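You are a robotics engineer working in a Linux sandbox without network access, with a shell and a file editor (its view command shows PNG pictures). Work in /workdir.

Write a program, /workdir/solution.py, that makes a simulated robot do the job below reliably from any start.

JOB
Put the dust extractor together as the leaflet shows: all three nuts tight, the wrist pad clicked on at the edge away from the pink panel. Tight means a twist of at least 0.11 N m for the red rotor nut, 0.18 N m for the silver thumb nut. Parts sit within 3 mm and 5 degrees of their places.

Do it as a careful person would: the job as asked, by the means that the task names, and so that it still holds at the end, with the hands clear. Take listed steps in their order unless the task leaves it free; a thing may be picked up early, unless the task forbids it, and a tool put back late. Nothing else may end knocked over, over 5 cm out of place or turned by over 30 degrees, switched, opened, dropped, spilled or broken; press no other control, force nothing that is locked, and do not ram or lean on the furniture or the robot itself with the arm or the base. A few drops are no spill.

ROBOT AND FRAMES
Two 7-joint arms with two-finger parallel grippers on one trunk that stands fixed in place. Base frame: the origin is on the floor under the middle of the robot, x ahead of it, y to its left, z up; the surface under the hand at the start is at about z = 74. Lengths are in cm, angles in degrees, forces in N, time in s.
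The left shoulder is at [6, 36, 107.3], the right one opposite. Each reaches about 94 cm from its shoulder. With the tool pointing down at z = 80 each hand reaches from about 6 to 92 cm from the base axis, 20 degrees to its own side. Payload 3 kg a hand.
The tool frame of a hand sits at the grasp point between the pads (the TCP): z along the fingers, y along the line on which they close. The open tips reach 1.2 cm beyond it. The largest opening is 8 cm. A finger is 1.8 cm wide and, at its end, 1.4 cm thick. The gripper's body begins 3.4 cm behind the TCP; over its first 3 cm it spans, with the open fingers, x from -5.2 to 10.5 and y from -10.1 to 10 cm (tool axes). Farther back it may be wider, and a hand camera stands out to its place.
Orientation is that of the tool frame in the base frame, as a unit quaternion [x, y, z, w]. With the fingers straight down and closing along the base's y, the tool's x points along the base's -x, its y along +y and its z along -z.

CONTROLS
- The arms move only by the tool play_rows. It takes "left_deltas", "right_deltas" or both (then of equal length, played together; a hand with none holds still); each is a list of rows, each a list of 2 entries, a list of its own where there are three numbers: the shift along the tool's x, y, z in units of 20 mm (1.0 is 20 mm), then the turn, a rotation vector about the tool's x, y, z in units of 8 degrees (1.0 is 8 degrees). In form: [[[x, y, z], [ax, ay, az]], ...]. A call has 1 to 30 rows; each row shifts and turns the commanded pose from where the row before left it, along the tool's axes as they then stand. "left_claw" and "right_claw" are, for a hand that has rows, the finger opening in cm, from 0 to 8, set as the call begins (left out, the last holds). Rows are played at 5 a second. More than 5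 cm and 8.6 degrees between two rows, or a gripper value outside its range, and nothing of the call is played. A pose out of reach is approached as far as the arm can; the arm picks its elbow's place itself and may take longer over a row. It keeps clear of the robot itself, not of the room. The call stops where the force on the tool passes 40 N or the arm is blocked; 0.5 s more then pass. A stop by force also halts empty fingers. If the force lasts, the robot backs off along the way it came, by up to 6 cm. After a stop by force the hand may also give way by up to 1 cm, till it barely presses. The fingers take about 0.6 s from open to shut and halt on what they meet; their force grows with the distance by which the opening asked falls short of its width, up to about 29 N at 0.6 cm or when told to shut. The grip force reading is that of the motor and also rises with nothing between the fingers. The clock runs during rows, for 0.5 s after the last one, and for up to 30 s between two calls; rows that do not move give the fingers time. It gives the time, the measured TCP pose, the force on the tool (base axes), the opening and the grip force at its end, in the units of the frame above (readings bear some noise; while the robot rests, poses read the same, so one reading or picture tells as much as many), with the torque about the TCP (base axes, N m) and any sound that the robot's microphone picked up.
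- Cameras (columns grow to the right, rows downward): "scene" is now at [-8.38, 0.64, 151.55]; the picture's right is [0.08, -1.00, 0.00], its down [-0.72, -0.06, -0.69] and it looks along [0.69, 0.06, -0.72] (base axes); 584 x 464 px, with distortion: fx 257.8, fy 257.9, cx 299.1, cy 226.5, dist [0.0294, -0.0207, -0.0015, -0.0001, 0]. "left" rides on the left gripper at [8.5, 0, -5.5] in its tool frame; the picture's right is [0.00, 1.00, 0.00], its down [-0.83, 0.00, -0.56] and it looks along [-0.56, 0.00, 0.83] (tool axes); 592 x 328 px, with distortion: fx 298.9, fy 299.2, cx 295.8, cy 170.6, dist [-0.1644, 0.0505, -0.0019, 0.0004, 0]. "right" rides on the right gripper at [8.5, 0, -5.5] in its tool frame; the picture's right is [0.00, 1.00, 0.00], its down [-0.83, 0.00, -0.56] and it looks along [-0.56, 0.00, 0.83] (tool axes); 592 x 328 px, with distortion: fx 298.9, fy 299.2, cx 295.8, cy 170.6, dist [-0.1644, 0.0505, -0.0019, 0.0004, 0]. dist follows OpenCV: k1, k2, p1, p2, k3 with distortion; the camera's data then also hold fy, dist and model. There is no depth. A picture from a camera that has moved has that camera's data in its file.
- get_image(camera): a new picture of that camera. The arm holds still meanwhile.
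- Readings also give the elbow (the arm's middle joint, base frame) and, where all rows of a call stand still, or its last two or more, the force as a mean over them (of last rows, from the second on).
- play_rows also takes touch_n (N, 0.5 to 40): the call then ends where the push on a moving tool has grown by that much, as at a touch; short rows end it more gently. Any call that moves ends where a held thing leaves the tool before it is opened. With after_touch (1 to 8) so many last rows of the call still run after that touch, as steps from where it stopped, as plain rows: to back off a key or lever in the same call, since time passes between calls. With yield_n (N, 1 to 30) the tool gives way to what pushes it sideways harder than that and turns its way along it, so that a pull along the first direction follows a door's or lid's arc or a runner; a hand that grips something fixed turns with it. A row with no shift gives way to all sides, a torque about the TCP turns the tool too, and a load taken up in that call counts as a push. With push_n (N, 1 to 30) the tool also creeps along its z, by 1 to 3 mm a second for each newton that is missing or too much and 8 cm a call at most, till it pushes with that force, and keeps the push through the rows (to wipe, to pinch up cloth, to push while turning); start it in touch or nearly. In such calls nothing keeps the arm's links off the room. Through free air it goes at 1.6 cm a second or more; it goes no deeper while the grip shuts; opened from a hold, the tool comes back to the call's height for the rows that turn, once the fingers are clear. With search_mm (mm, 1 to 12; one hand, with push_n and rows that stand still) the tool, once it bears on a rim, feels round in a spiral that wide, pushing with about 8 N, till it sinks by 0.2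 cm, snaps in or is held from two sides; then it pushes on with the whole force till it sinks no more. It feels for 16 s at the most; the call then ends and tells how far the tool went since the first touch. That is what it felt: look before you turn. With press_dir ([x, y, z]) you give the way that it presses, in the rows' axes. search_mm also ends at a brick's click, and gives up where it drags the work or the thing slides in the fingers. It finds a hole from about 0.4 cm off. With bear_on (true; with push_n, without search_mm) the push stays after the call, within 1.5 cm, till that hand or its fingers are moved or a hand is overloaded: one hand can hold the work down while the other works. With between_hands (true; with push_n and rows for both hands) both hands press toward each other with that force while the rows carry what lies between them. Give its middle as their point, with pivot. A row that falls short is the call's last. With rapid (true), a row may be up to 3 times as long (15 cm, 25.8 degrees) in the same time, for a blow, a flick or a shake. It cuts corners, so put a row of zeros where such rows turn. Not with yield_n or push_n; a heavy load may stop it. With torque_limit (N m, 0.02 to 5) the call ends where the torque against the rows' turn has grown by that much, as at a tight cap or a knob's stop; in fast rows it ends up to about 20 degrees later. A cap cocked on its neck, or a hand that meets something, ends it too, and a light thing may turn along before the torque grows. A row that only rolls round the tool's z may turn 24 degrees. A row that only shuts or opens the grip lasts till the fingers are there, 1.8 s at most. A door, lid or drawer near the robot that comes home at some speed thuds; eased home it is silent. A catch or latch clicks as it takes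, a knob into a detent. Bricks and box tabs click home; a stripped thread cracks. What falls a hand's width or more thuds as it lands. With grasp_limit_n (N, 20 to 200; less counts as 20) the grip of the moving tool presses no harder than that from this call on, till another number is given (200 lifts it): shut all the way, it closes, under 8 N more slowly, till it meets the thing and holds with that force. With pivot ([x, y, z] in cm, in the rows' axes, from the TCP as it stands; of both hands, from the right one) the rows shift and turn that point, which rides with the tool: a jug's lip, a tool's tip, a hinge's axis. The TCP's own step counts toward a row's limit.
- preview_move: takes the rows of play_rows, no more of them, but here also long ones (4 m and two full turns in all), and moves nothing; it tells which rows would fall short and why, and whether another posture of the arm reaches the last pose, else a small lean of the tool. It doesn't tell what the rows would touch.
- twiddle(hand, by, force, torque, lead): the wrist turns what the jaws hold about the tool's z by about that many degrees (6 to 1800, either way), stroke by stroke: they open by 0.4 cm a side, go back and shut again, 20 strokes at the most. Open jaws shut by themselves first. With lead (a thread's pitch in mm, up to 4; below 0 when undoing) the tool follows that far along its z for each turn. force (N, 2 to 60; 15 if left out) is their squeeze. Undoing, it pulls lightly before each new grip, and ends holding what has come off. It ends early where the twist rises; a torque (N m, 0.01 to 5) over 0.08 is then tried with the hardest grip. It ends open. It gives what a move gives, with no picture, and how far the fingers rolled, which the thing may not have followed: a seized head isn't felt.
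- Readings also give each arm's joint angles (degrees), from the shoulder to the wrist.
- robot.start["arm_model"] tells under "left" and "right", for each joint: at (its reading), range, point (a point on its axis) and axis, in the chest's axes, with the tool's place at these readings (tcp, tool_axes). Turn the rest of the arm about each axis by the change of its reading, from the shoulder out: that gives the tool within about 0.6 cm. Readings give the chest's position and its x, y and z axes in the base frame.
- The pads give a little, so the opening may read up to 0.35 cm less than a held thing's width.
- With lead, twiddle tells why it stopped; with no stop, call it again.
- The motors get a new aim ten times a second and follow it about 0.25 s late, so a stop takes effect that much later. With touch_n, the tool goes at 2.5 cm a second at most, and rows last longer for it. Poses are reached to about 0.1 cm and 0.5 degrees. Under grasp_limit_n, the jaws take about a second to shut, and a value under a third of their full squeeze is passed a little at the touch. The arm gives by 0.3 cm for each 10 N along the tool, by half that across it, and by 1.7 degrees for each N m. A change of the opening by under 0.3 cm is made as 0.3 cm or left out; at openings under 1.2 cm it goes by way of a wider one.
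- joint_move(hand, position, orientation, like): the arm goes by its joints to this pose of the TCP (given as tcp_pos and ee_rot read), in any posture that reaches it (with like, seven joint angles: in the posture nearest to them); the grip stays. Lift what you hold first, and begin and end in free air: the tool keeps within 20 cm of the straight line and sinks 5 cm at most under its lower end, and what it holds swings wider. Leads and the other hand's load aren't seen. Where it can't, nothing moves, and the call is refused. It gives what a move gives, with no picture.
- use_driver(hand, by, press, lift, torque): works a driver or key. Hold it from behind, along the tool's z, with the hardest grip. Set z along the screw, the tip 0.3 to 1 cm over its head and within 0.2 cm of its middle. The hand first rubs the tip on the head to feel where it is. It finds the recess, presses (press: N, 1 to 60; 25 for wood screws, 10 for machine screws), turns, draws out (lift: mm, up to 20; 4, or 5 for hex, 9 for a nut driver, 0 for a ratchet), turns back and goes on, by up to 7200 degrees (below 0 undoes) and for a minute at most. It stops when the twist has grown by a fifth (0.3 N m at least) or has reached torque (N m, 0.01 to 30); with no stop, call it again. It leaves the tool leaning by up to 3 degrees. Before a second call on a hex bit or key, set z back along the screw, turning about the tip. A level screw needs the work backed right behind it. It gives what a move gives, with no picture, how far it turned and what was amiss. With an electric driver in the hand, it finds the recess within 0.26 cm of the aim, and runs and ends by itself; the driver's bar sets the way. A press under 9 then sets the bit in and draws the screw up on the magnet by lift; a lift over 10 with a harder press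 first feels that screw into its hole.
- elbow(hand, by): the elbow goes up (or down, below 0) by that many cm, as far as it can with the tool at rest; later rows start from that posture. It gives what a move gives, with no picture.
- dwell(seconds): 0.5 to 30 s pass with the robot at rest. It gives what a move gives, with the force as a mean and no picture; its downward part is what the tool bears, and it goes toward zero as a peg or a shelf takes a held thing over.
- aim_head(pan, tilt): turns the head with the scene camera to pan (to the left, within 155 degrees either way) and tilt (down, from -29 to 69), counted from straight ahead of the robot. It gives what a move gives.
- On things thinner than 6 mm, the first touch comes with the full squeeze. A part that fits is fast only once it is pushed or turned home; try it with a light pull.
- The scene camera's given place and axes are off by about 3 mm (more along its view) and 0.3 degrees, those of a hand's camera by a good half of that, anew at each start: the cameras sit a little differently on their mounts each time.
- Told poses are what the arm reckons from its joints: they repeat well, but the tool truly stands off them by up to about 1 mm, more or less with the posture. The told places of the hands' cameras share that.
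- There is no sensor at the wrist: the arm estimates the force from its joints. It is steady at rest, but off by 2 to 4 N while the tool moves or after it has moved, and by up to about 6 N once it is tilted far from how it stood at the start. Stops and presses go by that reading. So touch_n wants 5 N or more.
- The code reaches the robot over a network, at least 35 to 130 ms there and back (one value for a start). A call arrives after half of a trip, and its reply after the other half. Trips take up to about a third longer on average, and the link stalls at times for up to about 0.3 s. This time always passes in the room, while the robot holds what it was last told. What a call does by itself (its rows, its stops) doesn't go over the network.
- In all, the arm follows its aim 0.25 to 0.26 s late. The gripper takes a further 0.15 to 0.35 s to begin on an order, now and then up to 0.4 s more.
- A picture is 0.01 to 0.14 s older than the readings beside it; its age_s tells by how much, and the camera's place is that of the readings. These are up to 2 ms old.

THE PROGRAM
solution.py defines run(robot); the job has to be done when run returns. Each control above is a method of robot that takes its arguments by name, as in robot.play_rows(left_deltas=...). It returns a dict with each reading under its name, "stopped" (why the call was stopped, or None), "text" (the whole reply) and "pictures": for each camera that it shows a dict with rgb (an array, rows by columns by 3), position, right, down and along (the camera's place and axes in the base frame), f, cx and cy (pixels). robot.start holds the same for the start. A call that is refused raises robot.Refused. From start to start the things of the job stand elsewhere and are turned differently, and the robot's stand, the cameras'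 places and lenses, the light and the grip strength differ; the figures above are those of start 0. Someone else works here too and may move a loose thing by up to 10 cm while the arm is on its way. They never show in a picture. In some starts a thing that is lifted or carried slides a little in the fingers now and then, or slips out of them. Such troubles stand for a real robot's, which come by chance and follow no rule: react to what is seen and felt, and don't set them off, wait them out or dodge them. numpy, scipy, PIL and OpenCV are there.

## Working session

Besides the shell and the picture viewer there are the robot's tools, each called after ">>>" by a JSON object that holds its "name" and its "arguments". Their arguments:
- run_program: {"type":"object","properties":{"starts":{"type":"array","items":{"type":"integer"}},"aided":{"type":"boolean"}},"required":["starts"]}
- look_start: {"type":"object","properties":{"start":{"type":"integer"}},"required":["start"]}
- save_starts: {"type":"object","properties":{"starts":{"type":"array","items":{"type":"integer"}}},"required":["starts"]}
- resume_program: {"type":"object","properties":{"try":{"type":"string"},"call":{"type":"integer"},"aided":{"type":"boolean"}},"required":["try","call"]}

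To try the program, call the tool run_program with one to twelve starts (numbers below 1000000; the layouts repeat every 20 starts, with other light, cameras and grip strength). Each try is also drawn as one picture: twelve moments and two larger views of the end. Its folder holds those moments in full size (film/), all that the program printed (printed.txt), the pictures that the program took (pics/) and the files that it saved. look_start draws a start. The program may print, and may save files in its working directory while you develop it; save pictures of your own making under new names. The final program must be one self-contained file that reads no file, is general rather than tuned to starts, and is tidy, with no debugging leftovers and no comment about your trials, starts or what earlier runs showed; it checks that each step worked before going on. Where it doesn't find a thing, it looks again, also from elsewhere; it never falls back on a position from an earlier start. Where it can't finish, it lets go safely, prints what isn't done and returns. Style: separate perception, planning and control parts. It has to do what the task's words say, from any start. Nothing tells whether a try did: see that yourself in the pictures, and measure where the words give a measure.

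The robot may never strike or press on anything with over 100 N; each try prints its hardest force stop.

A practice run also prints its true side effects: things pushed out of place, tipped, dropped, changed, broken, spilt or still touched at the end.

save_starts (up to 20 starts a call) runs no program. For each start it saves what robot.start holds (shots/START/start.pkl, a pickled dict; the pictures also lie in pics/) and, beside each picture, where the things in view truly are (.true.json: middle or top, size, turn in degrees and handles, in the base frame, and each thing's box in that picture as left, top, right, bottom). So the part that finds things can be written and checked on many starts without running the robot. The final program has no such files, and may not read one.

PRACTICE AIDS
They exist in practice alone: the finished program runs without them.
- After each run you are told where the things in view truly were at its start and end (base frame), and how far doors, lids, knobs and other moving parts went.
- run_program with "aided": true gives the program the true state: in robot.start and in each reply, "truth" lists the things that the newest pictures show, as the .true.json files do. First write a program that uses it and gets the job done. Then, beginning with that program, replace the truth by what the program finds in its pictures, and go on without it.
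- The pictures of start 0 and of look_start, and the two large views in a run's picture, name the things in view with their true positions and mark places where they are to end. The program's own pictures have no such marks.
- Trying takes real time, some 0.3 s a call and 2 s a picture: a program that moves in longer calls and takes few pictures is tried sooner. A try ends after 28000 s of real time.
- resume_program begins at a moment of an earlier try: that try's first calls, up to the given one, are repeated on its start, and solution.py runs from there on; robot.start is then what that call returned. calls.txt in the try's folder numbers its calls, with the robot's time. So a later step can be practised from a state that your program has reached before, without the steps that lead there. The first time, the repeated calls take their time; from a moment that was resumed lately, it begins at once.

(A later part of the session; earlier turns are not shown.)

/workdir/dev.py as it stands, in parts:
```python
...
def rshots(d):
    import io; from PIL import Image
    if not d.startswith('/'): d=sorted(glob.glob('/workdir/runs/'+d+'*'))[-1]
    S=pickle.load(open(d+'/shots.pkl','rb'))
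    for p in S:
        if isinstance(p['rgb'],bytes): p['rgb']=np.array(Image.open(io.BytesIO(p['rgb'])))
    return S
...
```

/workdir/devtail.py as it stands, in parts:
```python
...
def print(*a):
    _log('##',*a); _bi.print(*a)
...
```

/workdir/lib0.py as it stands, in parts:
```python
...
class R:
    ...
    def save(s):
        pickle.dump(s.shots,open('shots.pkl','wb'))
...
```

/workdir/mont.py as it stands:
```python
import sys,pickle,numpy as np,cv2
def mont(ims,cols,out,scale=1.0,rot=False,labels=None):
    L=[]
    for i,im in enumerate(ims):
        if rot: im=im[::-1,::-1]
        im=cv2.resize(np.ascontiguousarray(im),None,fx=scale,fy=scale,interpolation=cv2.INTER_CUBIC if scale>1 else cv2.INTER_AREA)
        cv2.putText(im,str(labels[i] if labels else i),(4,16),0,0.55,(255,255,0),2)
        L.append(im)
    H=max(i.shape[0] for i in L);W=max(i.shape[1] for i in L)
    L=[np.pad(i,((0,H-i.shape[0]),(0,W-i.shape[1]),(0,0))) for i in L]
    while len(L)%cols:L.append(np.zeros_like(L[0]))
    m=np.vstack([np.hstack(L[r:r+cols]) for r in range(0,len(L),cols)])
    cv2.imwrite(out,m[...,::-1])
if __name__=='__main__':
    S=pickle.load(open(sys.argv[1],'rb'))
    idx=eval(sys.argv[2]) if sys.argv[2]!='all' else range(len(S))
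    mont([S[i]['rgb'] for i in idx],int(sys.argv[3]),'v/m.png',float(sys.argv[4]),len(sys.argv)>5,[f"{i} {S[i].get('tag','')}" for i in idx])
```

>>> {"name": "run_program", "arguments": {"starts": [0,1,2,4,6,9,10,11,12,13,14,15], "aided": true}}

```text
start 0: the program ran to its end; ended at 210 s after 142 calls; force stops 0; side effects: none; picture: runs/022_start0/film.png
truly, at the start (base frame, cm): extractor housing middle [73.3, 4.3, 78.6], turned -1.0 degrees; extractor rotor middle [52.2, 27.9, 75.7], turned 28.0 degrees; filter frame middle [73.2, 34.7, 76.2], turned -92.0 degrees; filter cartridge middle [55.7, -10.0, 76.0], turned -179.0 degrees; filter cartridge middle [56.6, -20.6, 76.0], turned -90.0 degrees; extractor grille middle [76.7, -19.7, 75.6], turned -113.0 degrees; red rotor nut middle [49.6, 40.6, 75.3], turned 105.0 degrees; silver thumb nut middle [57.9, 42.7, 75.4], turned -92.0 degrees; silver thumb nut middle [63.2, 45.8, 75.4], turned 10.0 degrees; wrist pad middle [56.6, -28.8, 75.9], turned 0.0 degrees; rotor board middle [65.2, 34.9, 74.4], turned -92.0 degrees; filter board middle [65.6, -20.0, 74.4], turned -90.0 degrees
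truly, at the end (base frame, cm): extractor housing middle [73.5, 1.5, 78.6], turned -1.0 degrees; extractor rotor middle [73.5, 1.5, 76.3], turned 27.0 degrees; filter frame middle [73.2, 34.7, 76.2], turned -92.0 degrees; filter cartridge middle [55.7, -10.0, 76.0], turned -179.0 degrees; filter cartridge middle [56.6, -20.6, 76.0], turned -90.0 degrees; extractor grille middle [76.7, -19.7, 75.6], turned -113.0 degrees; red rotor nut middle [73.5, 1.5, 78.5], turned 128.0 degrees; silver thumb nut middle [57.9, 42.7, 75.4], turned -92.0 degrees; silver thumb nut middle [63.2, 45.8, 75.4], turned 10.0 degrees; wrist pad middle [56.6, -28.8, 75.9], turned 0.0 degrees; rotor board middle [65.2, 34.9, 74.4], turned -92.0 degrees; filter board middle [65.6, -20.0, 74.4], turned -90.0 degrees; black powder jar middle [74.6, -44.0, 76.1], turned -90.0 degrees; purple powder jar middle [74.6, -50.5, 76.1], turned -90.0 degrees; yellow powder jar middle [81.1, -44.0, 76.1], turned -90.0 degrees; beige powder jar middle [81.1, -50.5, 76.1], turned -90.0 degrees
rotor: it slipped out of the fingers
rotor: it slipped out of the fingers
red nut: it slipped out of the fingers
red nut: the hand needs more room for it
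red nut: it slipped out of the fingers
The extractor is assembled.

start 1: the program ran to its end; ended at 404 s after 234 calls; force stops 0; side effects: none; picture: runs/022_start1/film.png
truly, at the start (base frame, cm): extractor housing middle [64.1, 0.0, 78.6], turned -9.0 degrees; extractor rotor middle [56.1, 16.6, 75.7], turned 91.0 degrees; filter frame middle [73.9, 24.1, 76.2], turned -87.0 degrees; filter cartridge middle [55.7, -21.1, 76.0], turned -87.0 degrees; filter cartridge middle [56.3, -29.9, 76.0], turned -87.0 degrees; extractor grille middle [73.6, -23.6, 75.6], turned -90.0 degrees; red rotor nut middle [50.1, 32.8, 75.3], turned -54.0 degrees; silver thumb nut middle [58.1, 30.9, 75.4], turned -87.0 degrees; silver thumb nut middle [63.6, 31.2, 75.4], turned -87.0 degrees; wrist pad middle [60.6, -39.5, 75.9], turned -105.0 degrees; filter board middle [65.2, -28.8, 74.4], turned -87.0 degrees; rotor board middle [65.9, 23.8, 74.4], turned -87.0 degrees; door lever middle [23.9, 62.2, 102.1], turned to -0.0 degrees (shut 0.0, open 40.0)
truly, at the end (base frame, cm): extractor housing middle [64.1, 0.0, 78.6], turned -9.0 degrees; extractor rotor middle [54.8, 13.7, 75.8], turned 123.0 degrees; filter frame middle [67.3, 7.6, 79.7], turned 179.0 degrees; filter cartridge middle [55.7, -21.1, 76.0], turned -87.0 degrees; filter cartridge middle [56.3, -29.9, 76.0], turned -87.0 degrees; extractor grille middle [73.6, -23.6, 75.6], turned -90.0 degrees; red rotor nut middle [50.1, 32.8, 75.3], turned -54.0 degrees; silver thumb nut middle [58.1, 30.9, 75.4], turned -87.0 degrees; silver thumb nut middle [63.6, 31.2, 75.4], turned -87.0 degrees; wrist pad middle [60.6, -39.5, 75.9], turned -105.0 degrees; filter board middle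 [65.2, -28.8, 74.4], turned -87.0 degrees; rotor board middle [65.9, 23.8, 74.4], turned -87.0 degrees; black powder jar middle [74.6, -54.0, 76.1], turned -90.0 degrees; purple powder jar middle [74.6, -60.5, 76.1], turned -90.0 degrees; yellow powder jar middle [81.1, -54.0, 76.1], turned -90.0 degrees
truly, parts that move: door lever turns from 0 (shut) to 40 (open) degrees: -0 at the start, -0 to -0 on the way, -0 at the end
frame: it slipped out of the fingers
frame: it slipped out of the fingers
frame: it slipped out of the fingers
frame: it is not where it was
frame: it is not where it was
frame: it is not where it was
frame: it is not where it was
frame: it is not where it was
frame: it is not where it was
Not done: frame, cartridge

start 2: the program ran to its end; ended at 438 s after 269 calls; force stops 0; side effects: none; picture: runs/022_start2/film.png
truly, at the start (base frame, cm): extractor housing middle [71.2, -8.0, 78.6], turned -90.0 degrees; extractor rotor middle [56.9, 15.7, 75.7], turned -11.0 degrees; filter frame middle [78.0, 16.8, 76.2], turned 2.0 degrees; filter cartridge middle [61.5, -24.7, 76.0], turned -92.0 degrees; filter cartridge middle [61.2, -33.5, 76.0], turned -92.0 degrees; extractor grille middle [80.3, -37.1, 75.6], turned -11.0 degrees; red rotor nut middle [57.6, 27.5, 75.3], turned -90.0 degrees; silver thumb nut middle [63.1, 27.5, 75.4], turned -90.0 degrees; silver thumb nut middle [68.7, 29.0, 75.4], turned 40.0 degrees; wrist pad middle [60.9, -41.7, 75.9], turned -2.0 degrees; rotor board middle [70.6, 20.0, 74.4], turned -90.0 degrees; filter board middle [70.2, -33.2, 74.4], turned -92.0 degrees
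truly, at the end (base frame, cm): extractor housing middle [64.8, -2.5, 78.6], turned -89.0 degrees; extractor rotor middle [56.9, 15.7, 75.7], turned -11.0 degrees; filter frame middle [64.8, -2.4, 80.0], turned 91.0 degrees; filter cartridge middle [60.6, -23.7, 76.0], turned -84.0 degrees; filter cartridge middle [61.2, -33.5, 76.0], turned -93.0 degrees; extractor grille middle [67.6, -8.6, 83.4], turned -89.0 degrees; red rotor nut middle [57.6, 27.5, 75.3], turned -90.0 degrees; silver thumb nut middle [63.1, 27.5, 75.4], turned -90.0 degrees; silver thumb nut middle [68.7, 29.0, 75.4], turned 40.0 degrees; wrist pad middle [60.9, -41.7, 75.9], turned -2.0 degrees; door lever middle [28.8, 57.2, 102.1], turned to -0.0 degrees (shut 0.0, open 40.0); filter board middle [70.2, -33.2, 74.4], turned -92.0 degrees; rotor board middle [70.6, 20.0, 74.4], turned -90.0 degrees
truly, parts that move: door lever turns from 0 (shut) to 40 (open) degrees: -0 at the start, -0 to -0 on the way, -0 at the end
grille: it slipped out of the fingers
grille: it has moved
grille: the hand needs more room for it
grille: it slipped out of the fingers
grille: it is not where it was
grille: it is not where it was
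grille: it is not where it was
grille: it is not where it was
grille: it is not where it was
Not done: grille, silver nut

start 4: the program ran to its end; ended at 191 s after 121 calls; force stops 0; side effects: none; picture: runs/022_start4/film.png
truly, at the start (base frame, cm): extractor housing middle [68.0, -9.6, 78.6], turned -136.0 degrees; extractor rotor middle [51.1, 10.1, 75.7], turned 177.0 degrees; filter frame middle [73.6, 20.0, 76.2], turned -90.0 degrees; filter cartridge middle [56.6, -26.8, 76.0], turned -90.0 degrees; filter cartridge middle [56.6, -35.6, 76.0], turned -90.0 degrees; extractor grille middle [77.0, -38.2, 75.6], turned 1.0 degrees; red rotor nut middle [50.4, 21.5, 75.3], turned -112.0 degrees; silver thumb nut middle [58.1, 27.5, 75.4], turned -90.0 degrees; silver thumb nut middle [63.6, 27.5, 75.4], turned -90.0 degrees; wrist pad middle [56.6, -43.8, 75.9], turned 0.0 degrees; filter board middle [65.6, -35.0, 74.4], turned -90.0 degrees; rotor board middle [65.6, 20.0, 74.4], turned -90.0 degrees; door lever middle [23.9, 57.2, 102.1], turned to -0.0 degrees (shut 0.0, open 40.0)
truly, at the end (base frame, cm): extractor housing middle [68.0, -9.6, 78.6], turned -136.0 degrees; extractor rotor middle [51.1, 10.1, 75.7], turned 176.0 degrees; filter frame middle [68.1, -9.6, 80.0], turned -136.0 degrees; filter cartridge middle [70.4, -7.4, 80.1], turned -136.0 degrees; filter cartridge middle [65.7, -12.0, 80.1], turned -136.0 degrees; extractor grille middle [77.0, -38.2, 75.6], turned 1.0 degrees; red rotor nut middle [50.4, 21.5, 75.3], turned -112.0 degrees; silver thumb nut middle [58.1, 27.5, 75.4], turned -90.0 degrees; silver thumb nut middle [63.6, 27.5, 75.4], turned -90.0 degrees; wrist pad middle [56.6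, -43.8, 75.9], turned 0.0 degrees; filter board middle [65.6, -35.0, 74.4], turned -90.0 degrees; door lever middle [23.9, 57.2, 102.1], turned to -0.0 degrees (shut 0.0, open 40.0); rotor board middle [65.6, 20.0, 74.4], turned -90.0 degrees; black powder jar middle [74.6, -59.0, 76.1], turned -90.0 degrees
truly, parts that move: door lever turns from 0 (shut) to 40 (open) degrees: -0 at the start, -0 to -0 on the way, -0 at the end
cartridge: it slipped out of the fingers
cartridge: it slipped out of the fingers
cartridge: it slipped out of the fingers
The extractor is assembled.

start 6: the program ran to its end; ended at 297 s after 179 calls; force stops 0; side effects: none; picture: runs/022_start6/film.png
truly, at the start (base frame, cm): extractor housing middle [70.3, -9.0, 78.6], turned 92.0 degrees; extractor rotor middle [50.3, 13.5, 75.7], turned -136.0 degrees; filter frame middle [73.6, 20.0, 76.2], turned -90.0 degrees; filter cartridge middle [58.4, -27.4, 76.0], turned -88.0 degrees; filter cartridge middle [56.6, -35.6, 76.0], turned -90.0 degrees; extractor grille middle [73.6, -35.0, 75.6], turned -90.0 degrees; red rotor nut middle [49.3, 26.0, 75.3], turned 63.0 degrees; silver thumb nut middle [58.1, 27.5, 75.4], turned -90.0 degrees; silver thumb nut middle [63.6, 27.5, 75.4], turned -90.0 degrees; wrist pad middle [56.6, -43.8, 75.9], turned 0.0 degrees; rotor board middle [65.6, 20.0, 74.4], turned -90.0 degrees; filter board middle [65.6, -35.0, 74.4], turned -90.0 degrees
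truly, at the end (base frame, cm): extractor housing middle [68.6, -9.1, 78.6], turned 93.0 degrees; extractor rotor middle [50.3, 13.5, 75.7], turned -136.0 degrees; filter frame middle [68.6, -9.0, 80.0], turned -87.0 degrees; filter cartridge middle [57.0, -27.7, 76.0], turned -85.0 degrees; filter cartridge middle [56.6, -35.6, 76.0], turned -90.0 degrees; extractor grille middle [68.6, -9.0, 82.2], turned 93.0 degrees; red rotor nut middle [49.3, 26.0, 75.3], turned 63.0 degrees; silver thumb nut middle [58.1, 27.5, 75.4], turned -90.0 degrees; silver thumb nut middle [63.6, 27.5, 75.4], turned -90.0 degrees; wrist pad middle [63.5, -9.3, 82.9], turned 93.0 degrees; filter board middle [65.6, -35.0, 74.4], turned -90.0 degrees; door lever middle [23.9, 57.2, 102.1], turned to -0.0 degrees (shut 0.0, open 40.0); rotor board middle [65.6, 20.0, 74.4], turned -90.0 degrees; black powder jar middle [74.6, -59.0, 76.1], turned -90.0 degrees
truly, parts that move: door lever turns from 0 (shut) to 40 (open) degrees: -0 at the start, -0 to -0 on the way, -0 at the end
wrist pad: it slipped out of the fingers
wrist pad: it does not click on
wrist pad: the fingers came down on something
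wrist pad: it slipped out of the fingers
The extractor is assembled.

start 9: the program ran to its end; ended at 432 s after 264 calls; force stops 0; side effects: none; picture: runs/022_start9/film.png
truly, at the start (base frame, cm): extractor housing middle [67.2, 2.6, 78.6], turned 90.0 degrees; extractor rotor middle [59.6, 24.7, 75.7], turned -2.0 degrees; filter frame middle [78.6, 30.0, 76.2], turned -90.0 degrees; filter cartridge middle [62.7, -15.7, 76.0], turned -91.0 degrees; filter cartridge middle [62.6, -24.5, 76.0], turned -91.0 degrees; extractor grille middle [81.9, -26.7, 75.6], turned 88.0 degrees; red rotor nut middle [55.5, 37.5, 75.3], turned 135.0 degrees; silver thumb nut middle [63.1, 37.5, 75.4], turned -90.0 degrees; silver thumb nut middle [68.6, 37.5, 75.4], turned -90.0 degrees; wrist pad middle [67.3, -34.4, 75.9], turned 45.0 degrees; rotor board middle [70.6, 30.0, 74.4], turned -90.0 degrees; door lever middle [28.9, 67.2, 102.1], turned to -0.0 degrees (shut 0.0, open 40.0)
truly, at the end (base frame, cm): extractor housing middle [63.6, 5.2, 78.6], turned 90.0 degrees; extractor rotor middle [59.6, 24.7, 75.7], turned -2.0 degrees; filter frame middle [63.6, 5.2, 80.0], turned -90.0 degrees; filter cartridge middle [62.0, -14.3, 76.0], turned -78.0 degrees; filter cartridge middle [62.3, -26.1, 76.0], turned -104.0 degrees; extractor grille middle [65.7, -0.2, 83.5], turned 88.0 degrees; red rotor nut middle [55.5, 37.5, 75.3], turned 135.0 degrees; silver thumb nut middle [63.1, 37.5, 75.4], turned -90.0 degrees; silver thumb nut middle [68.6, 37.5, 75.4], turned -90.0 degrees; wrist pad middle [67.3, -34.4, 75.9], turned 45.0 degrees; rotor board middle [70.6, 30.0, 74.4], turned -90.0 degrees; door lever middle [28.9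, 67.2, 102.1], turned to -0.0 degrees (shut 0.0, open 40.0); filter board middle [71.6, -24.1, 74.4], turned -91.0 degrees; black powder jar middle [79.6, -49.0, 76.1], turned -90.0 degrees; purple powder jar middle [79.6, -55.5, 76.1], turned -90.0 degrees
truly, parts that move: door lever turns from 0 (shut) to 40 (open) degrees: -0 at the start, -0 to -0 on the way, -0 at the end
grille: it slipped out of the fingers
grille: it is not where it was
grille: it slipped out of the fingers
grille: it is not where it was
grille: it slipped out of the fingers
grille: it is not where it was
grille: it is not where it was
grille: the fingers came down on something
grille: the fingers came down on something
Not done: grille, silver nut

start 10: the program ran to its end; ended at 308 s after 210 calls; force stops 0; side effects: none; picture: runs/022_start10/film.png
truly, at the start (base frame, cm): extractor housing middle [68.2, -4.3, 78.6], turned 65.0 degrees; extractor rotor middle [56.8, 18.7, 75.7], turned -13.0 degrees; filter frame middle [78.3, 20.3, 76.2], turned -94.0 degrees; filter cartridge middle [61.4, -24.3, 76.0], turned -27.0 degrees; filter cartridge middle [61.6, -35.6, 76.0], turned -90.0 degrees; extractor grille middle [78.6, -35.0, 75.6], turned -90.0 degrees; red rotor nut middle [53.2, 31.9, 74.5], turned 146.0 degrees; silver thumb nut middle [63.3, 28.7, 75.4], turned -94.0 degrees; silver thumb nut middle [68.6, 26.1, 75.4], turned -138.0 degrees; wrist pad middle [61.6, -43.8, 75.9], turned 0.0 degrees; rotor board middle [70.3, 20.8, 74.4], turned -94.0 degrees; filter board middle [70.6, -35.0, 74.4], turned -90.0 degrees; door lever middle [28.9, 57.2, 102.1], turned to -0.0 degrees (shut 0.0, open 40.0)
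truly, at the end (base frame, cm): extractor housing middle [68.2, -4.3, 78.6], turned 65.0 degrees; extractor rotor middle [68.2, -4.4, 76.3], turned -73.0 degrees; filter frame middle [78.3, 20.3, 76.2], turned -94.0 degrees; filter cartridge middle [61.4, -24.3, 76.0], turned -27.0 degrees; filter cartridge middle [61.6, -35.6, 76.0], turned -90.0 degrees; extractor grille middle [78.6, -35.0, 75.6], turned -90.0 degrees; red rotor nut middle [66.7, -1.8, 76.9], turned -51.0 degrees; silver thumb nut middle [63.3, 28.7, 75.4], turned -94.0 degrees; silver thumb nut middle [68.6, 26.1, 75.4], turned -138.0 degrees; wrist pad middle [61.6, -43.8, 75.9], turned 0.0 degrees; door lever middle [28.9, 57.2, 102.1], turned to -0.0 degrees (shut 0.0, open 40.0); filter board middle [70.6, -35.0, 74.4], turned -90.0 degrees; rotor board middle [70.3, 20.8, 74.4], turned -94.0 degrees
truly, parts that move: door lever turns from 0 (shut) to 40 (open) degrees: -0 at the start, -0 to -0 on the way, -0 at the end
red nut: it slipped out of the fingers
red nut: the fingers came down on something
red nut: the fingers came down on something
red nut: the fingers came down on something
red nut: the fingers came down on something
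red nut: the fingers came down on something
red nut: the fingers came down on something
red nut: the fingers came down on something
red nut: the fingers came down on something
Not done: red nut

start 11: the program ran to its end; ended at 302 s after 182 calls; force stops 0; side effects: none; picture: runs/022_start11/film.png
truly, at the start (base frame, cm): extractor housing middle [73.6, -5.8, 78.6], turned -92.0 degrees; extractor rotor middle [59.3, 13.5, 75.7], turned -139.0 degrees; filter frame middle [78.7, 19.3, 76.2], turned -92.0 degrees; filter cartridge middle [62.0, -23.7, 76.0], turned -31.0 degrees; filter cartridge middle [60.9, -35.7, 76.0], turned -88.0 degrees; extractor grille middle [80.7, -38.2, 75.6], turned -70.0 degrees; red rotor nut middle [55.9, 25.3, 75.3], turned 17.0 degrees; silver thumb nut middle [63.4, 27.2, 75.4], turned -92.0 degrees; silver thumb nut middle [68.0, 31.2, 75.1], turned -121.0 degrees; wrist pad middle [63.6, -45.0, 75.9], turned -134.0 degrees; rotor board middle [70.7, 19.5, 74.4], turned -92.0 degrees; door lever middle [28.8, 57.2, 102.1], turned to -0.0 degrees (shut 0.0, open 40.0); filter board middle [69.8, -34.8, 74.4], turned -88.0 degrees
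truly, at the end (base frame, cm): extractor housing middle [59.2, -2.3, 78.6], turned -91.0 degrees; extractor rotor middle [59.3, 13.5, 75.7], turned -139.0 degrees; filter frame middle [59.2, -2.2, 80.0], turned -90.0 degrees; filter cartridge middle [59.2, 1.0, 80.1], turned -91.0 degrees; filter cartridge middle [58.6, -5.5, 81.4], turned 90.0 degrees; extractor grille middle [80.7, -38.2, 75.6], turned -70.0 degrees; red rotor nut middle [55.9, 25.3, 75.3], turned 17.0 degrees; silver thumb nut middle [63.4, 27.2, 75.4], turned -92.0 degrees; silver thumb nut middle [68.0, 31.2, 75.1], turned -121.0 degrees; wrist pad middle [63.6, -45.0, 75.9], turned -134.0 degrees; door lever middle [28.8, 57.2, 102.1], turned to -0.0 degrees (shut 0.0, open 40.0); filter board middle [69.8, -34.8, 74.4], turned -88.0 degrees; rotor board middle [70.7, 19.5, 74.4], turned -92.0 degrees
truly, parts that move: door lever turns from 0 (shut) to 40 (open) degrees: -0 at the start, -0 to -0 on the way, -0 at the end
cartridge: it slipped out of the fingers
cartridge: it slipped out of the fingers
cartridge: the hand needs more room for it
cartridge: the fingers came down on something
cartridge: it slipped out of the fingers
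cartridge: it slipped out of the fingers
The extractor is assembled.

start 12: the program ran to its end; ended at 396 s after 205 calls; force stops 0; side effects: pressed on panel door leaf with the arm or base; picture: runs/022_start12/film.png
truly, at the start (base frame, cm): extractor housing middle [65.6, -1.7, 78.6], turned 8.0 degrees; extractor rotor middle [47.9, 23.2, 75.7], turned 11.0 degrees; filter frame middle [68.6, 25.0, 76.2], turned -90.0 degrees; filter cartridge middle [50.8, -19.9, 76.0], turned 133.0 degrees; filter cartridge middle [51.5, -29.7, 76.0], turned -93.0 degrees; extractor grille middle [68.6, -26.4, 75.6], turned 102.0 degrees; red rotor nut middle [47.6, 32.5, 75.3], turned -90.0 degrees; silver thumb nut middle [53.1, 32.5, 75.4], turned -90.0 degrees; silver thumb nut middle [58.7, 33.8, 75.4], turned -93.0 degrees; wrist pad middle [51.0, -37.9, 75.9], turned -3.0 degrees; rotor board middle [60.6, 25.0, 74.4], turned -90.0 degrees; filter board middle [60.5, -29.6, 74.4], turned -93.0 degrees; dust extractor leaflet middle [92.8, 9.2, 87.3], turned -89.0 degrees
truly, at the end (base frame, cm): extractor housing middle [55.5, -6.5, 78.6], turned 4.0 degrees; extractor rotor middle [47.9, 23.2, 75.7], turned 11.0 degrees; filter frame middle [55.6, -6.5, 80.0], turned -176.0 degrees; filter cartridge middle [50.8, -20.3, 76.0], turned 131.0 degrees; filter cartridge middle [51.5, -29.7, 76.0], turned -93.0 degrees; extractor grille middle [55.4, -6.5, 82.2], turned 4.0 degrees; red rotor nut middle [47.6, 32.5, 75.3], turned -90.0 degrees; silver thumb nut middle [82.6, 1.5, 75.3], turned -172.0 degrees; silver thumb nut middle [58.7, 33.8, 75.4], turned -93.0 degrees; wrist pad middle [51.0, -37.9, 75.9], turned -3.0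 degrees; rotor board middle [60.6, 25.0, 74.4], turned -90.0 degrees; filter board middle [60.5, -29.6, 74.4], turned -93.0 degrees; black powder jar middle [69.6, -54.0, 76.1], turned -90.0 degrees; purple powder jar middle [69.6, -60.5, 76.1], turned -90.0 degrees; yellow powder jar middle [76.1, -54.0, 76.1], turned -90.0 degrees; door lever middle [18.9, 62.2, 102.1], turned to -0.0 degrees (shut 0.0, open 40.0)
truly, parts that move: door lever turns from 0 (shut) to 40 (open) degrees: -0 at the start, -0 to -0 on the way, -0 at the end
silver nut: it slipped out of the fingers
silver nut: the hand needs more room for it
silver nut: it slipped out of the fingers
silver nut: the hand needs more room for it
silver nut: it slipped out of the fingers
silver nut: the left hand was stopped: stopped in row 12 (left hand): the arm was blocked (forearm on something outside); the commanded pose is now the measured one
silver nut: the left hand was stopped: stopped in row 12 (left hand): the arm was blocked (forearm on something outside); the commanded pose is now the measured one
silver nut: the left hand was stopped: stopped in row 12 (left hand): the arm was blocked (forearm on something outside); the commanded pose is now the measured one
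silver nut: the left hand was stopped: stopped in row 12 (left hand): the arm was blocked (forearm on something outside); the commanded pose is now the measured one
While clearing the hand: the left hand was stopped: stopped in row 2 (left hand): the arm was blocked (forearm on something outside); the commanded pose is now the measured one
Not done: silver nut, silver nut, wrist pad

start 13: the program ran to its end; ended at 461 s after 297 calls; force stops 0; side effects: none; picture: runs/022_start13/film.png
truly, at the start (base frame, cm): extractor housing middle [56.9, -1.7, 78.6], turned -100.0 degrees; extractor rotor middle [41.6, 23.2, 75.7], turned 176.0 degrees; filter frame middle [61.3, 27.7, 76.2], turned 92.0 degrees; filter cartridge middle [40.6, -18.7, 76.0], turned 12.0 degrees; filter cartridge middle [41.6, -30.6, 76.0], turned -90.0 degrees; extractor grille middle [60.8, -34.2, 75.6], turned 121.0 degrees; red rotor nut middle [34.2, 34.3, 75.3], turned -134.0 degrees; silver thumb nut middle [43.1, 32.5, 75.4], turned -90.0 degrees; silver thumb nut middle [48.6, 32.5, 75.4], turned -90.0 degrees; wrist pad middle [41.6, -38.8, 75.9], turned 0.0 degrees; rotor board middle [50.6, 25.0, 74.4], turned -90.0 degrees; filter board middle [50.6, -30.0, 74.4], turned -90.0 degrees
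truly, at the end (base frame, cm): extractor housing middle [44.7, 1.4, 78.6], turned -100.0 degrees; extractor rotor middle [41.6, 23.2, 75.7], turned 176.0 degrees; filter frame middle [44.7, 1.4, 80.0], turned 80.0 degrees; filter cartridge middle [40.6, -18.7, 76.0], turned 12.0 degrees; filter cartridge middle [41.6, -30.6, 76.0], turned -90.0 degrees; extractor grille middle [44.6, 1.5, 82.2], turned -100.0 degrees; red rotor nut middle [34.2, 34.3, 75.3], turned -134.0 degrees; silver thumb nut middle [43.1, 32.5, 75.4], turned -90.0 degrees; silver thumb nut middle [48.6, 32.5, 75.4], turned -90.0 degrees; wrist pad middle [58.7, -15.3, 75.6], turned 17.0 degrees; filter board middle [50.6, -30.0, 74.4], turned -90.0 degrees; rotor board middle [50.6, 25.0, 74.4], turned -90.0 degrees; black powder jar middle [59.6, -54.0, 76.1], turned -90.0 degrees; yellow powder jar middle [66.1, -54.0, 76.1], turned -90.0 degrees; purple powder jar middle [59.6, -60.5, 76.1], turned -90.0 degrees; green lacquer bottle middle [72.6, -54.0, 77.4], turned -90.0 degrees
wrist pad: it slipped out of the fingers
wrist pad: it is not where it was
wrist pad: it is not where it was
wrist pad: it is not where it was
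wrist pad: it is not where it was
wrist pad: it is not where it was
wrist pad: it is not where it was
wrist pad: it is not where it was
wrist pad: it is not where it was
Not done: wrist pad

start 14: the program ran to its end; ended at 359 s after 257 calls; force stops 0; side effects: none; picture: runs/022_start14/film.png
truly, at the start (base frame, cm): extractor housing middle [69.0, -7.0, 78.6], turned 169.0 degrees; extractor rotor middle [50.6, 14.2, 75.7], turned 145.0 degrees; filter frame middle [75.4, 14.1, 76.2], turned 86.0 degrees; filter cartridge middle [55.3, -24.9, 76.0], turned 127.0 degrees; filter cartridge middle [56.6, -35.6, 76.0], turned -90.0 degrees; extractor grille middle [73.6, -35.0, 75.6], turned -90.0 degrees; red rotor nut middle [49.6, 24.9, 75.3], turned -165.0 degrees; silver thumb nut middle [58.0, 25.6, 75.4], turned -95.0 degrees; silver thumb nut middle [67.1, 27.4, 75.4], turned 143.0 degrees; wrist pad middle [56.6, -43.8, 75.9], turned 0.0 degrees; filter board middle [65.6, -35.0, 74.4], turned -90.0 degrees; rotor board middle [64.8, 17.4, 74.4], turned -95.0 degrees; door lever middle [23.8, 57.2, 102.1], turned to -0.0 degrees (shut 0.0, open 40.0)
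truly, at the end (base frame, cm): extractor housing middle [69.0, -7.0, 78.6], turned 169.0 degrees; extractor rotor middle [69.0, -7.0, 76.3], turned 134.0 degrees; filter frame middle [75.4, 14.1, 76.2], turned 86.0 degrees; filter cartridge middle [55.3, -24.9, 76.0], turned 127.0 degrees; filter cartridge middle [56.6, -35.6, 76.0], turned -90.0 degrees; extractor grille middle [73.6, -35.0, 75.6], turned -90.0 degrees; red rotor nut middle [66.9, -4.4, 76.8], turned 179.0 degrees; silver thumb nut middle [58.0, 25.6, 75.4], turned -95.0 degrees; silver thumb nut middle [67.1, 27.4, 75.4], turned 143.0 degrees; wrist pad middle [56.6, -43.8, 75.9], turned 0.0 degrees; filter board middle [65.6, -35.0, 74.4], turned -90.0 degrees; door lever middle [23.8, 57.2, 102.1], turned to -0.0 degrees (shut 0.0, open 40.0); rotor board middle [64.8, 17.4, 74.4], turned -95.0 degrees; black powder jar middle [74.6, -59.0, 76.1], turned -90.0 degrees
truly, parts that move: door lever turns from 0 (shut) to 40 (open) degrees: -0 at the start, -0 to -0 on the way, -0 at the end
rotor: it slipped out of the fingers
rotor: it slipped out of the fingers
rotor: it slipped out of the fingers
red nut: it slipped out of the fingers
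red nut: the fingers came down on something
red nut: the fingers came down on something
red nut: the fingers came down on something
red nut: the fingers came down on something
red nut: the fingers came down on something
red nut: the fingers came down on something
red nut: the fingers came down on something
red nut: the fingers came down on something
Not done: red nut

start 15: the program ran to its end; ended at 302 s after 202 calls; force stops 0; side effects: none; picture: runs/022_start15/film.png
truly, at the start (base frame, cm): extractor housing middle [67.7, -3.4, 78.6], turned -67.0 degrees; extractor rotor middle [46.2, 14.7, 75.7], turned -103.0 degrees; filter frame middle [68.6, 25.0, 76.2], turned -90.0 degrees; filter cartridge middle [51.6, -21.8, 76.0], turned -90.0 degrees; filter cartridge middle [51.6, -30.6, 76.0], turned -90.0 degrees; extractor grille middle [68.9, -24.8, 75.6], turned -5.0 degrees; red rotor nut middle [50.0, 25.6, 75.3], turned 34.0 degrees; silver thumb nut middle [53.1, 32.5, 75.4], turned -90.0 degrees; silver thumb nut middle [58.6, 32.5, 75.4], turned -90.0 degrees; wrist pad middle [51.6, -38.8, 75.9], turned 0.0 degrees; rotor board middle [60.6, 25.0, 74.4], turned -90.0 degrees; filter board middle [60.6, -30.0, 74.4], turned -90.0 degrees
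truly, at the end (base frame, cm): extractor housing middle [67.7, -3.4, 78.6], turned -67.0 degrees; extractor rotor middle [46.2, 14.7, 75.7], turned -103.0 degrees; filter frame middle [67.5, 16.1, 78.1], turned -67.0 degrees; filter cartridge middle [51.6, -21.8, 76.0], turned -90.0 degrees; filter cartridge middle [51.6, -30.6, 76.0], turned -90.0 degrees; extractor grille middle [68.9, -24.8, 75.6], turned -5.0 degrees; red rotor nut middle [50.0, 25.6, 75.3], turned 34.0 degrees; silver thumb nut middle [53.1, 32.5, 75.4], turned -90.0 degrees; silver thumb nut middle [58.6, 32.5, 75.4], turned -90.0 degrees; wrist pad middle [51.6, -38.8, 75.9], turned 0.0 degrees; filter board middle [60.6, -30.0, 74.4], turned -90.0 degrees; rotor board middle [60.6, 25.0, 74.4], turned -90.0 degrees; black powder jar middle [69.6, -54.0, 76.1], turned -90.0 degrees; door lever middle [18.8, 62.2, 102.1], turned to -0.0 degrees (shut 0.0, open 40.0); purple powder jar middle [69.6, -60.5, 76.1], turned -90.0 degrees; yellow powder jar middle [76.1, -54.0, 76.1], turned -90.0 degrees
truly, parts that move: door lever turns from 0 (shut) to 40 (open) degrees: -0 at the start, -0 to -0 on the way, -0 at the end
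frame: it slipped out of the fingers
frame: it is not where it was
frame: it has moved
frame: it is not where it was
frame: it is not where it was
frame: it is not where it was
frame: it is not where it was
frame: it has moved
frame: it is not where it was
Not done: frame, cartridge
```

```bash
cd /workdir && cat > t12.py <<'E'
from dev import *
from PIL import Image
import re
def cases(run):
    out=[]
    for d in sorted(glob.glob(f'/workdir/runs/{run}_start*'),key=lambda d:int(d.split('start')[-1])):
        L=open(d+'/log.txt').read().split('\n'); S=None
        for i,l in enumerate(L):
            m=re.search(r'DROP (.*) dist (.*)',l) 
            if m:
                idx=[]; res=''
                for k in L[i+1:]:
                    if 'DROP' in k or '> complete' in k: break
                    q=re.search(r'shot (\d+) locate',k)
                    if q and len(idx)<3: idx.append(int(q[1]))
                    if ('located' in k or 'not where' in k) and not res: res=k[7:].strip()
                S=S or rshots(d)
                if idx: out.append(dict(start=d.split('start')[-1],kind=m[1],dist=m[2],shots=[S[j] for j in idx],res=res))
                else: print('seated directly',d[-8:],m[1],m[2])
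    return out
if __name__=='__main__':
    C=cases(sys.argv[1]); ims=[]
    for n,c in enumerate(C):
        p=c['shots'][1]; im=np.ascontiguousarray(p['rgb'][::-1,::-1][20:,90:-90]); im=cv2.resize(im,None,fx=0.62,fy=0.62,interpolation=cv2.INTER_AREA)
        cv2.putText(im,f"{n} s{c['start']} {c['kind']} {c['dist']}",(3,12),0,0.45,(0,255,0),1,cv2.LINE_AA); ims.append(im)
        print(n,c['start'],c['kind'],c['dist'],c['res'])
    while len(ims)%6: ims.append(ims[0]*0)
    Image.fromarray(np.vstack([np.hstack(ims[i:i+6]) for i in range(0,len(ims),6)])).save('v/a.png')
E
python3 t12.py 022
```

```text
seated directly 2_start0 rotor 0.0
seated directly 2_start0 red nut 0.0
seated directly 2_start4 cartridge 0.1
seated directly 2_start4 cartridge 0.2
seated directly 2_start6 wrist pad 0.3
seated directly _start11 cartridge 0.3
seated directly _start11 cartridge 0.0
seated directly _start12 silver nut 3.4
seated directly _start14 rotor 0.1
0 0 rotor 16.2 located (60.82 17.97 73.99 y18.2 t0.0) T[60.8 18.1 74.0 y18 t0]
1 0 red nut 11.2 located (65.73 15.56 74.00 y0.1 t0.0) T[65.7 15.7 74.0 y80 t0]
2 1 frame 13.5 located (70.26 15.48 74.80 y171.2 t0.0) T[70.2 14.7 74.8 y171 t0]
3 1 frame 21.7 located (72.86 21.54 74.79 y171.2 t0.0) T[72.9 21.5 74.8 y171 t0]
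4 1 frame 4.3 ## frame: it is not where it was
5 2 grille 15.1 located (64.14 -26.88 82.83 y0.1 t0.0) T[73.2 -21.4 74.8 y-91 t21]
6 2 grille 4.2 ## grille: it is not where it was
7 4 cartridge 5.7 located (66.01 -13.49 81.40 y41.2 t0.0) T[66.1 -13.5 81.4 y-139 t0]
8 6 wrist pad 0.3 located (63.30 -27.53 76.12 y95.9 t4.0) T[63.1 -27.5 76.1 y96 t0]
9 9 grille 13.2 ## grille: it is not where it was
10 9 grille 13.9 ## grille: it is not where it was
11 9 grille 1.9 ## grille: it is not where it was
12 10 red nut 2.8 located (66.83 -1.69 76.23 y-1.7 t12.4) T[66.7 -1.9 76.1 y-51 t171]
13 11 cartridge 17.5 located (67.97 -29.00 74.79 y126.4 t0.0) T[68.0 -28.9 74.8 y-53 t0]
14 11 cartridge 11.4 located (69.88 -17.66 74.30 y74.3 t4.8) T[69.9 -17.3 74.0 y-106 t19]
15 12 silver nut 7.5 located (65.86 7.80 74.00 y0.2 t0.0) T[65.9 7.9 74.0 y-120 t0]
16 12 silver nut 10.8 located (65.84 7.40 74.00 y0.0 t0.0) T[65.9 7.5 74.0 y-63 t0]
17 13 wrist pad 10.5 ## wrist pad: it is not where it was
18 14 rotor 2.1 located (68.26 -3.80 78.49 y26.6 t0.0) T[68.3 -3.9 78.2 y130 t3]
19 14 rotor 3.0 located (65.74 -11.44 78.60 y21.5 t0.0) T[65.8 -11.5 78.6 y124 t0]
20 14 red nut 0.4 located (67.12 -4.24 76.35 y1.7 t23.1) T[67.0 -4.4 75.8 y179 t20]
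21 15 frame 16.3 ## frame: it is not where it was
```

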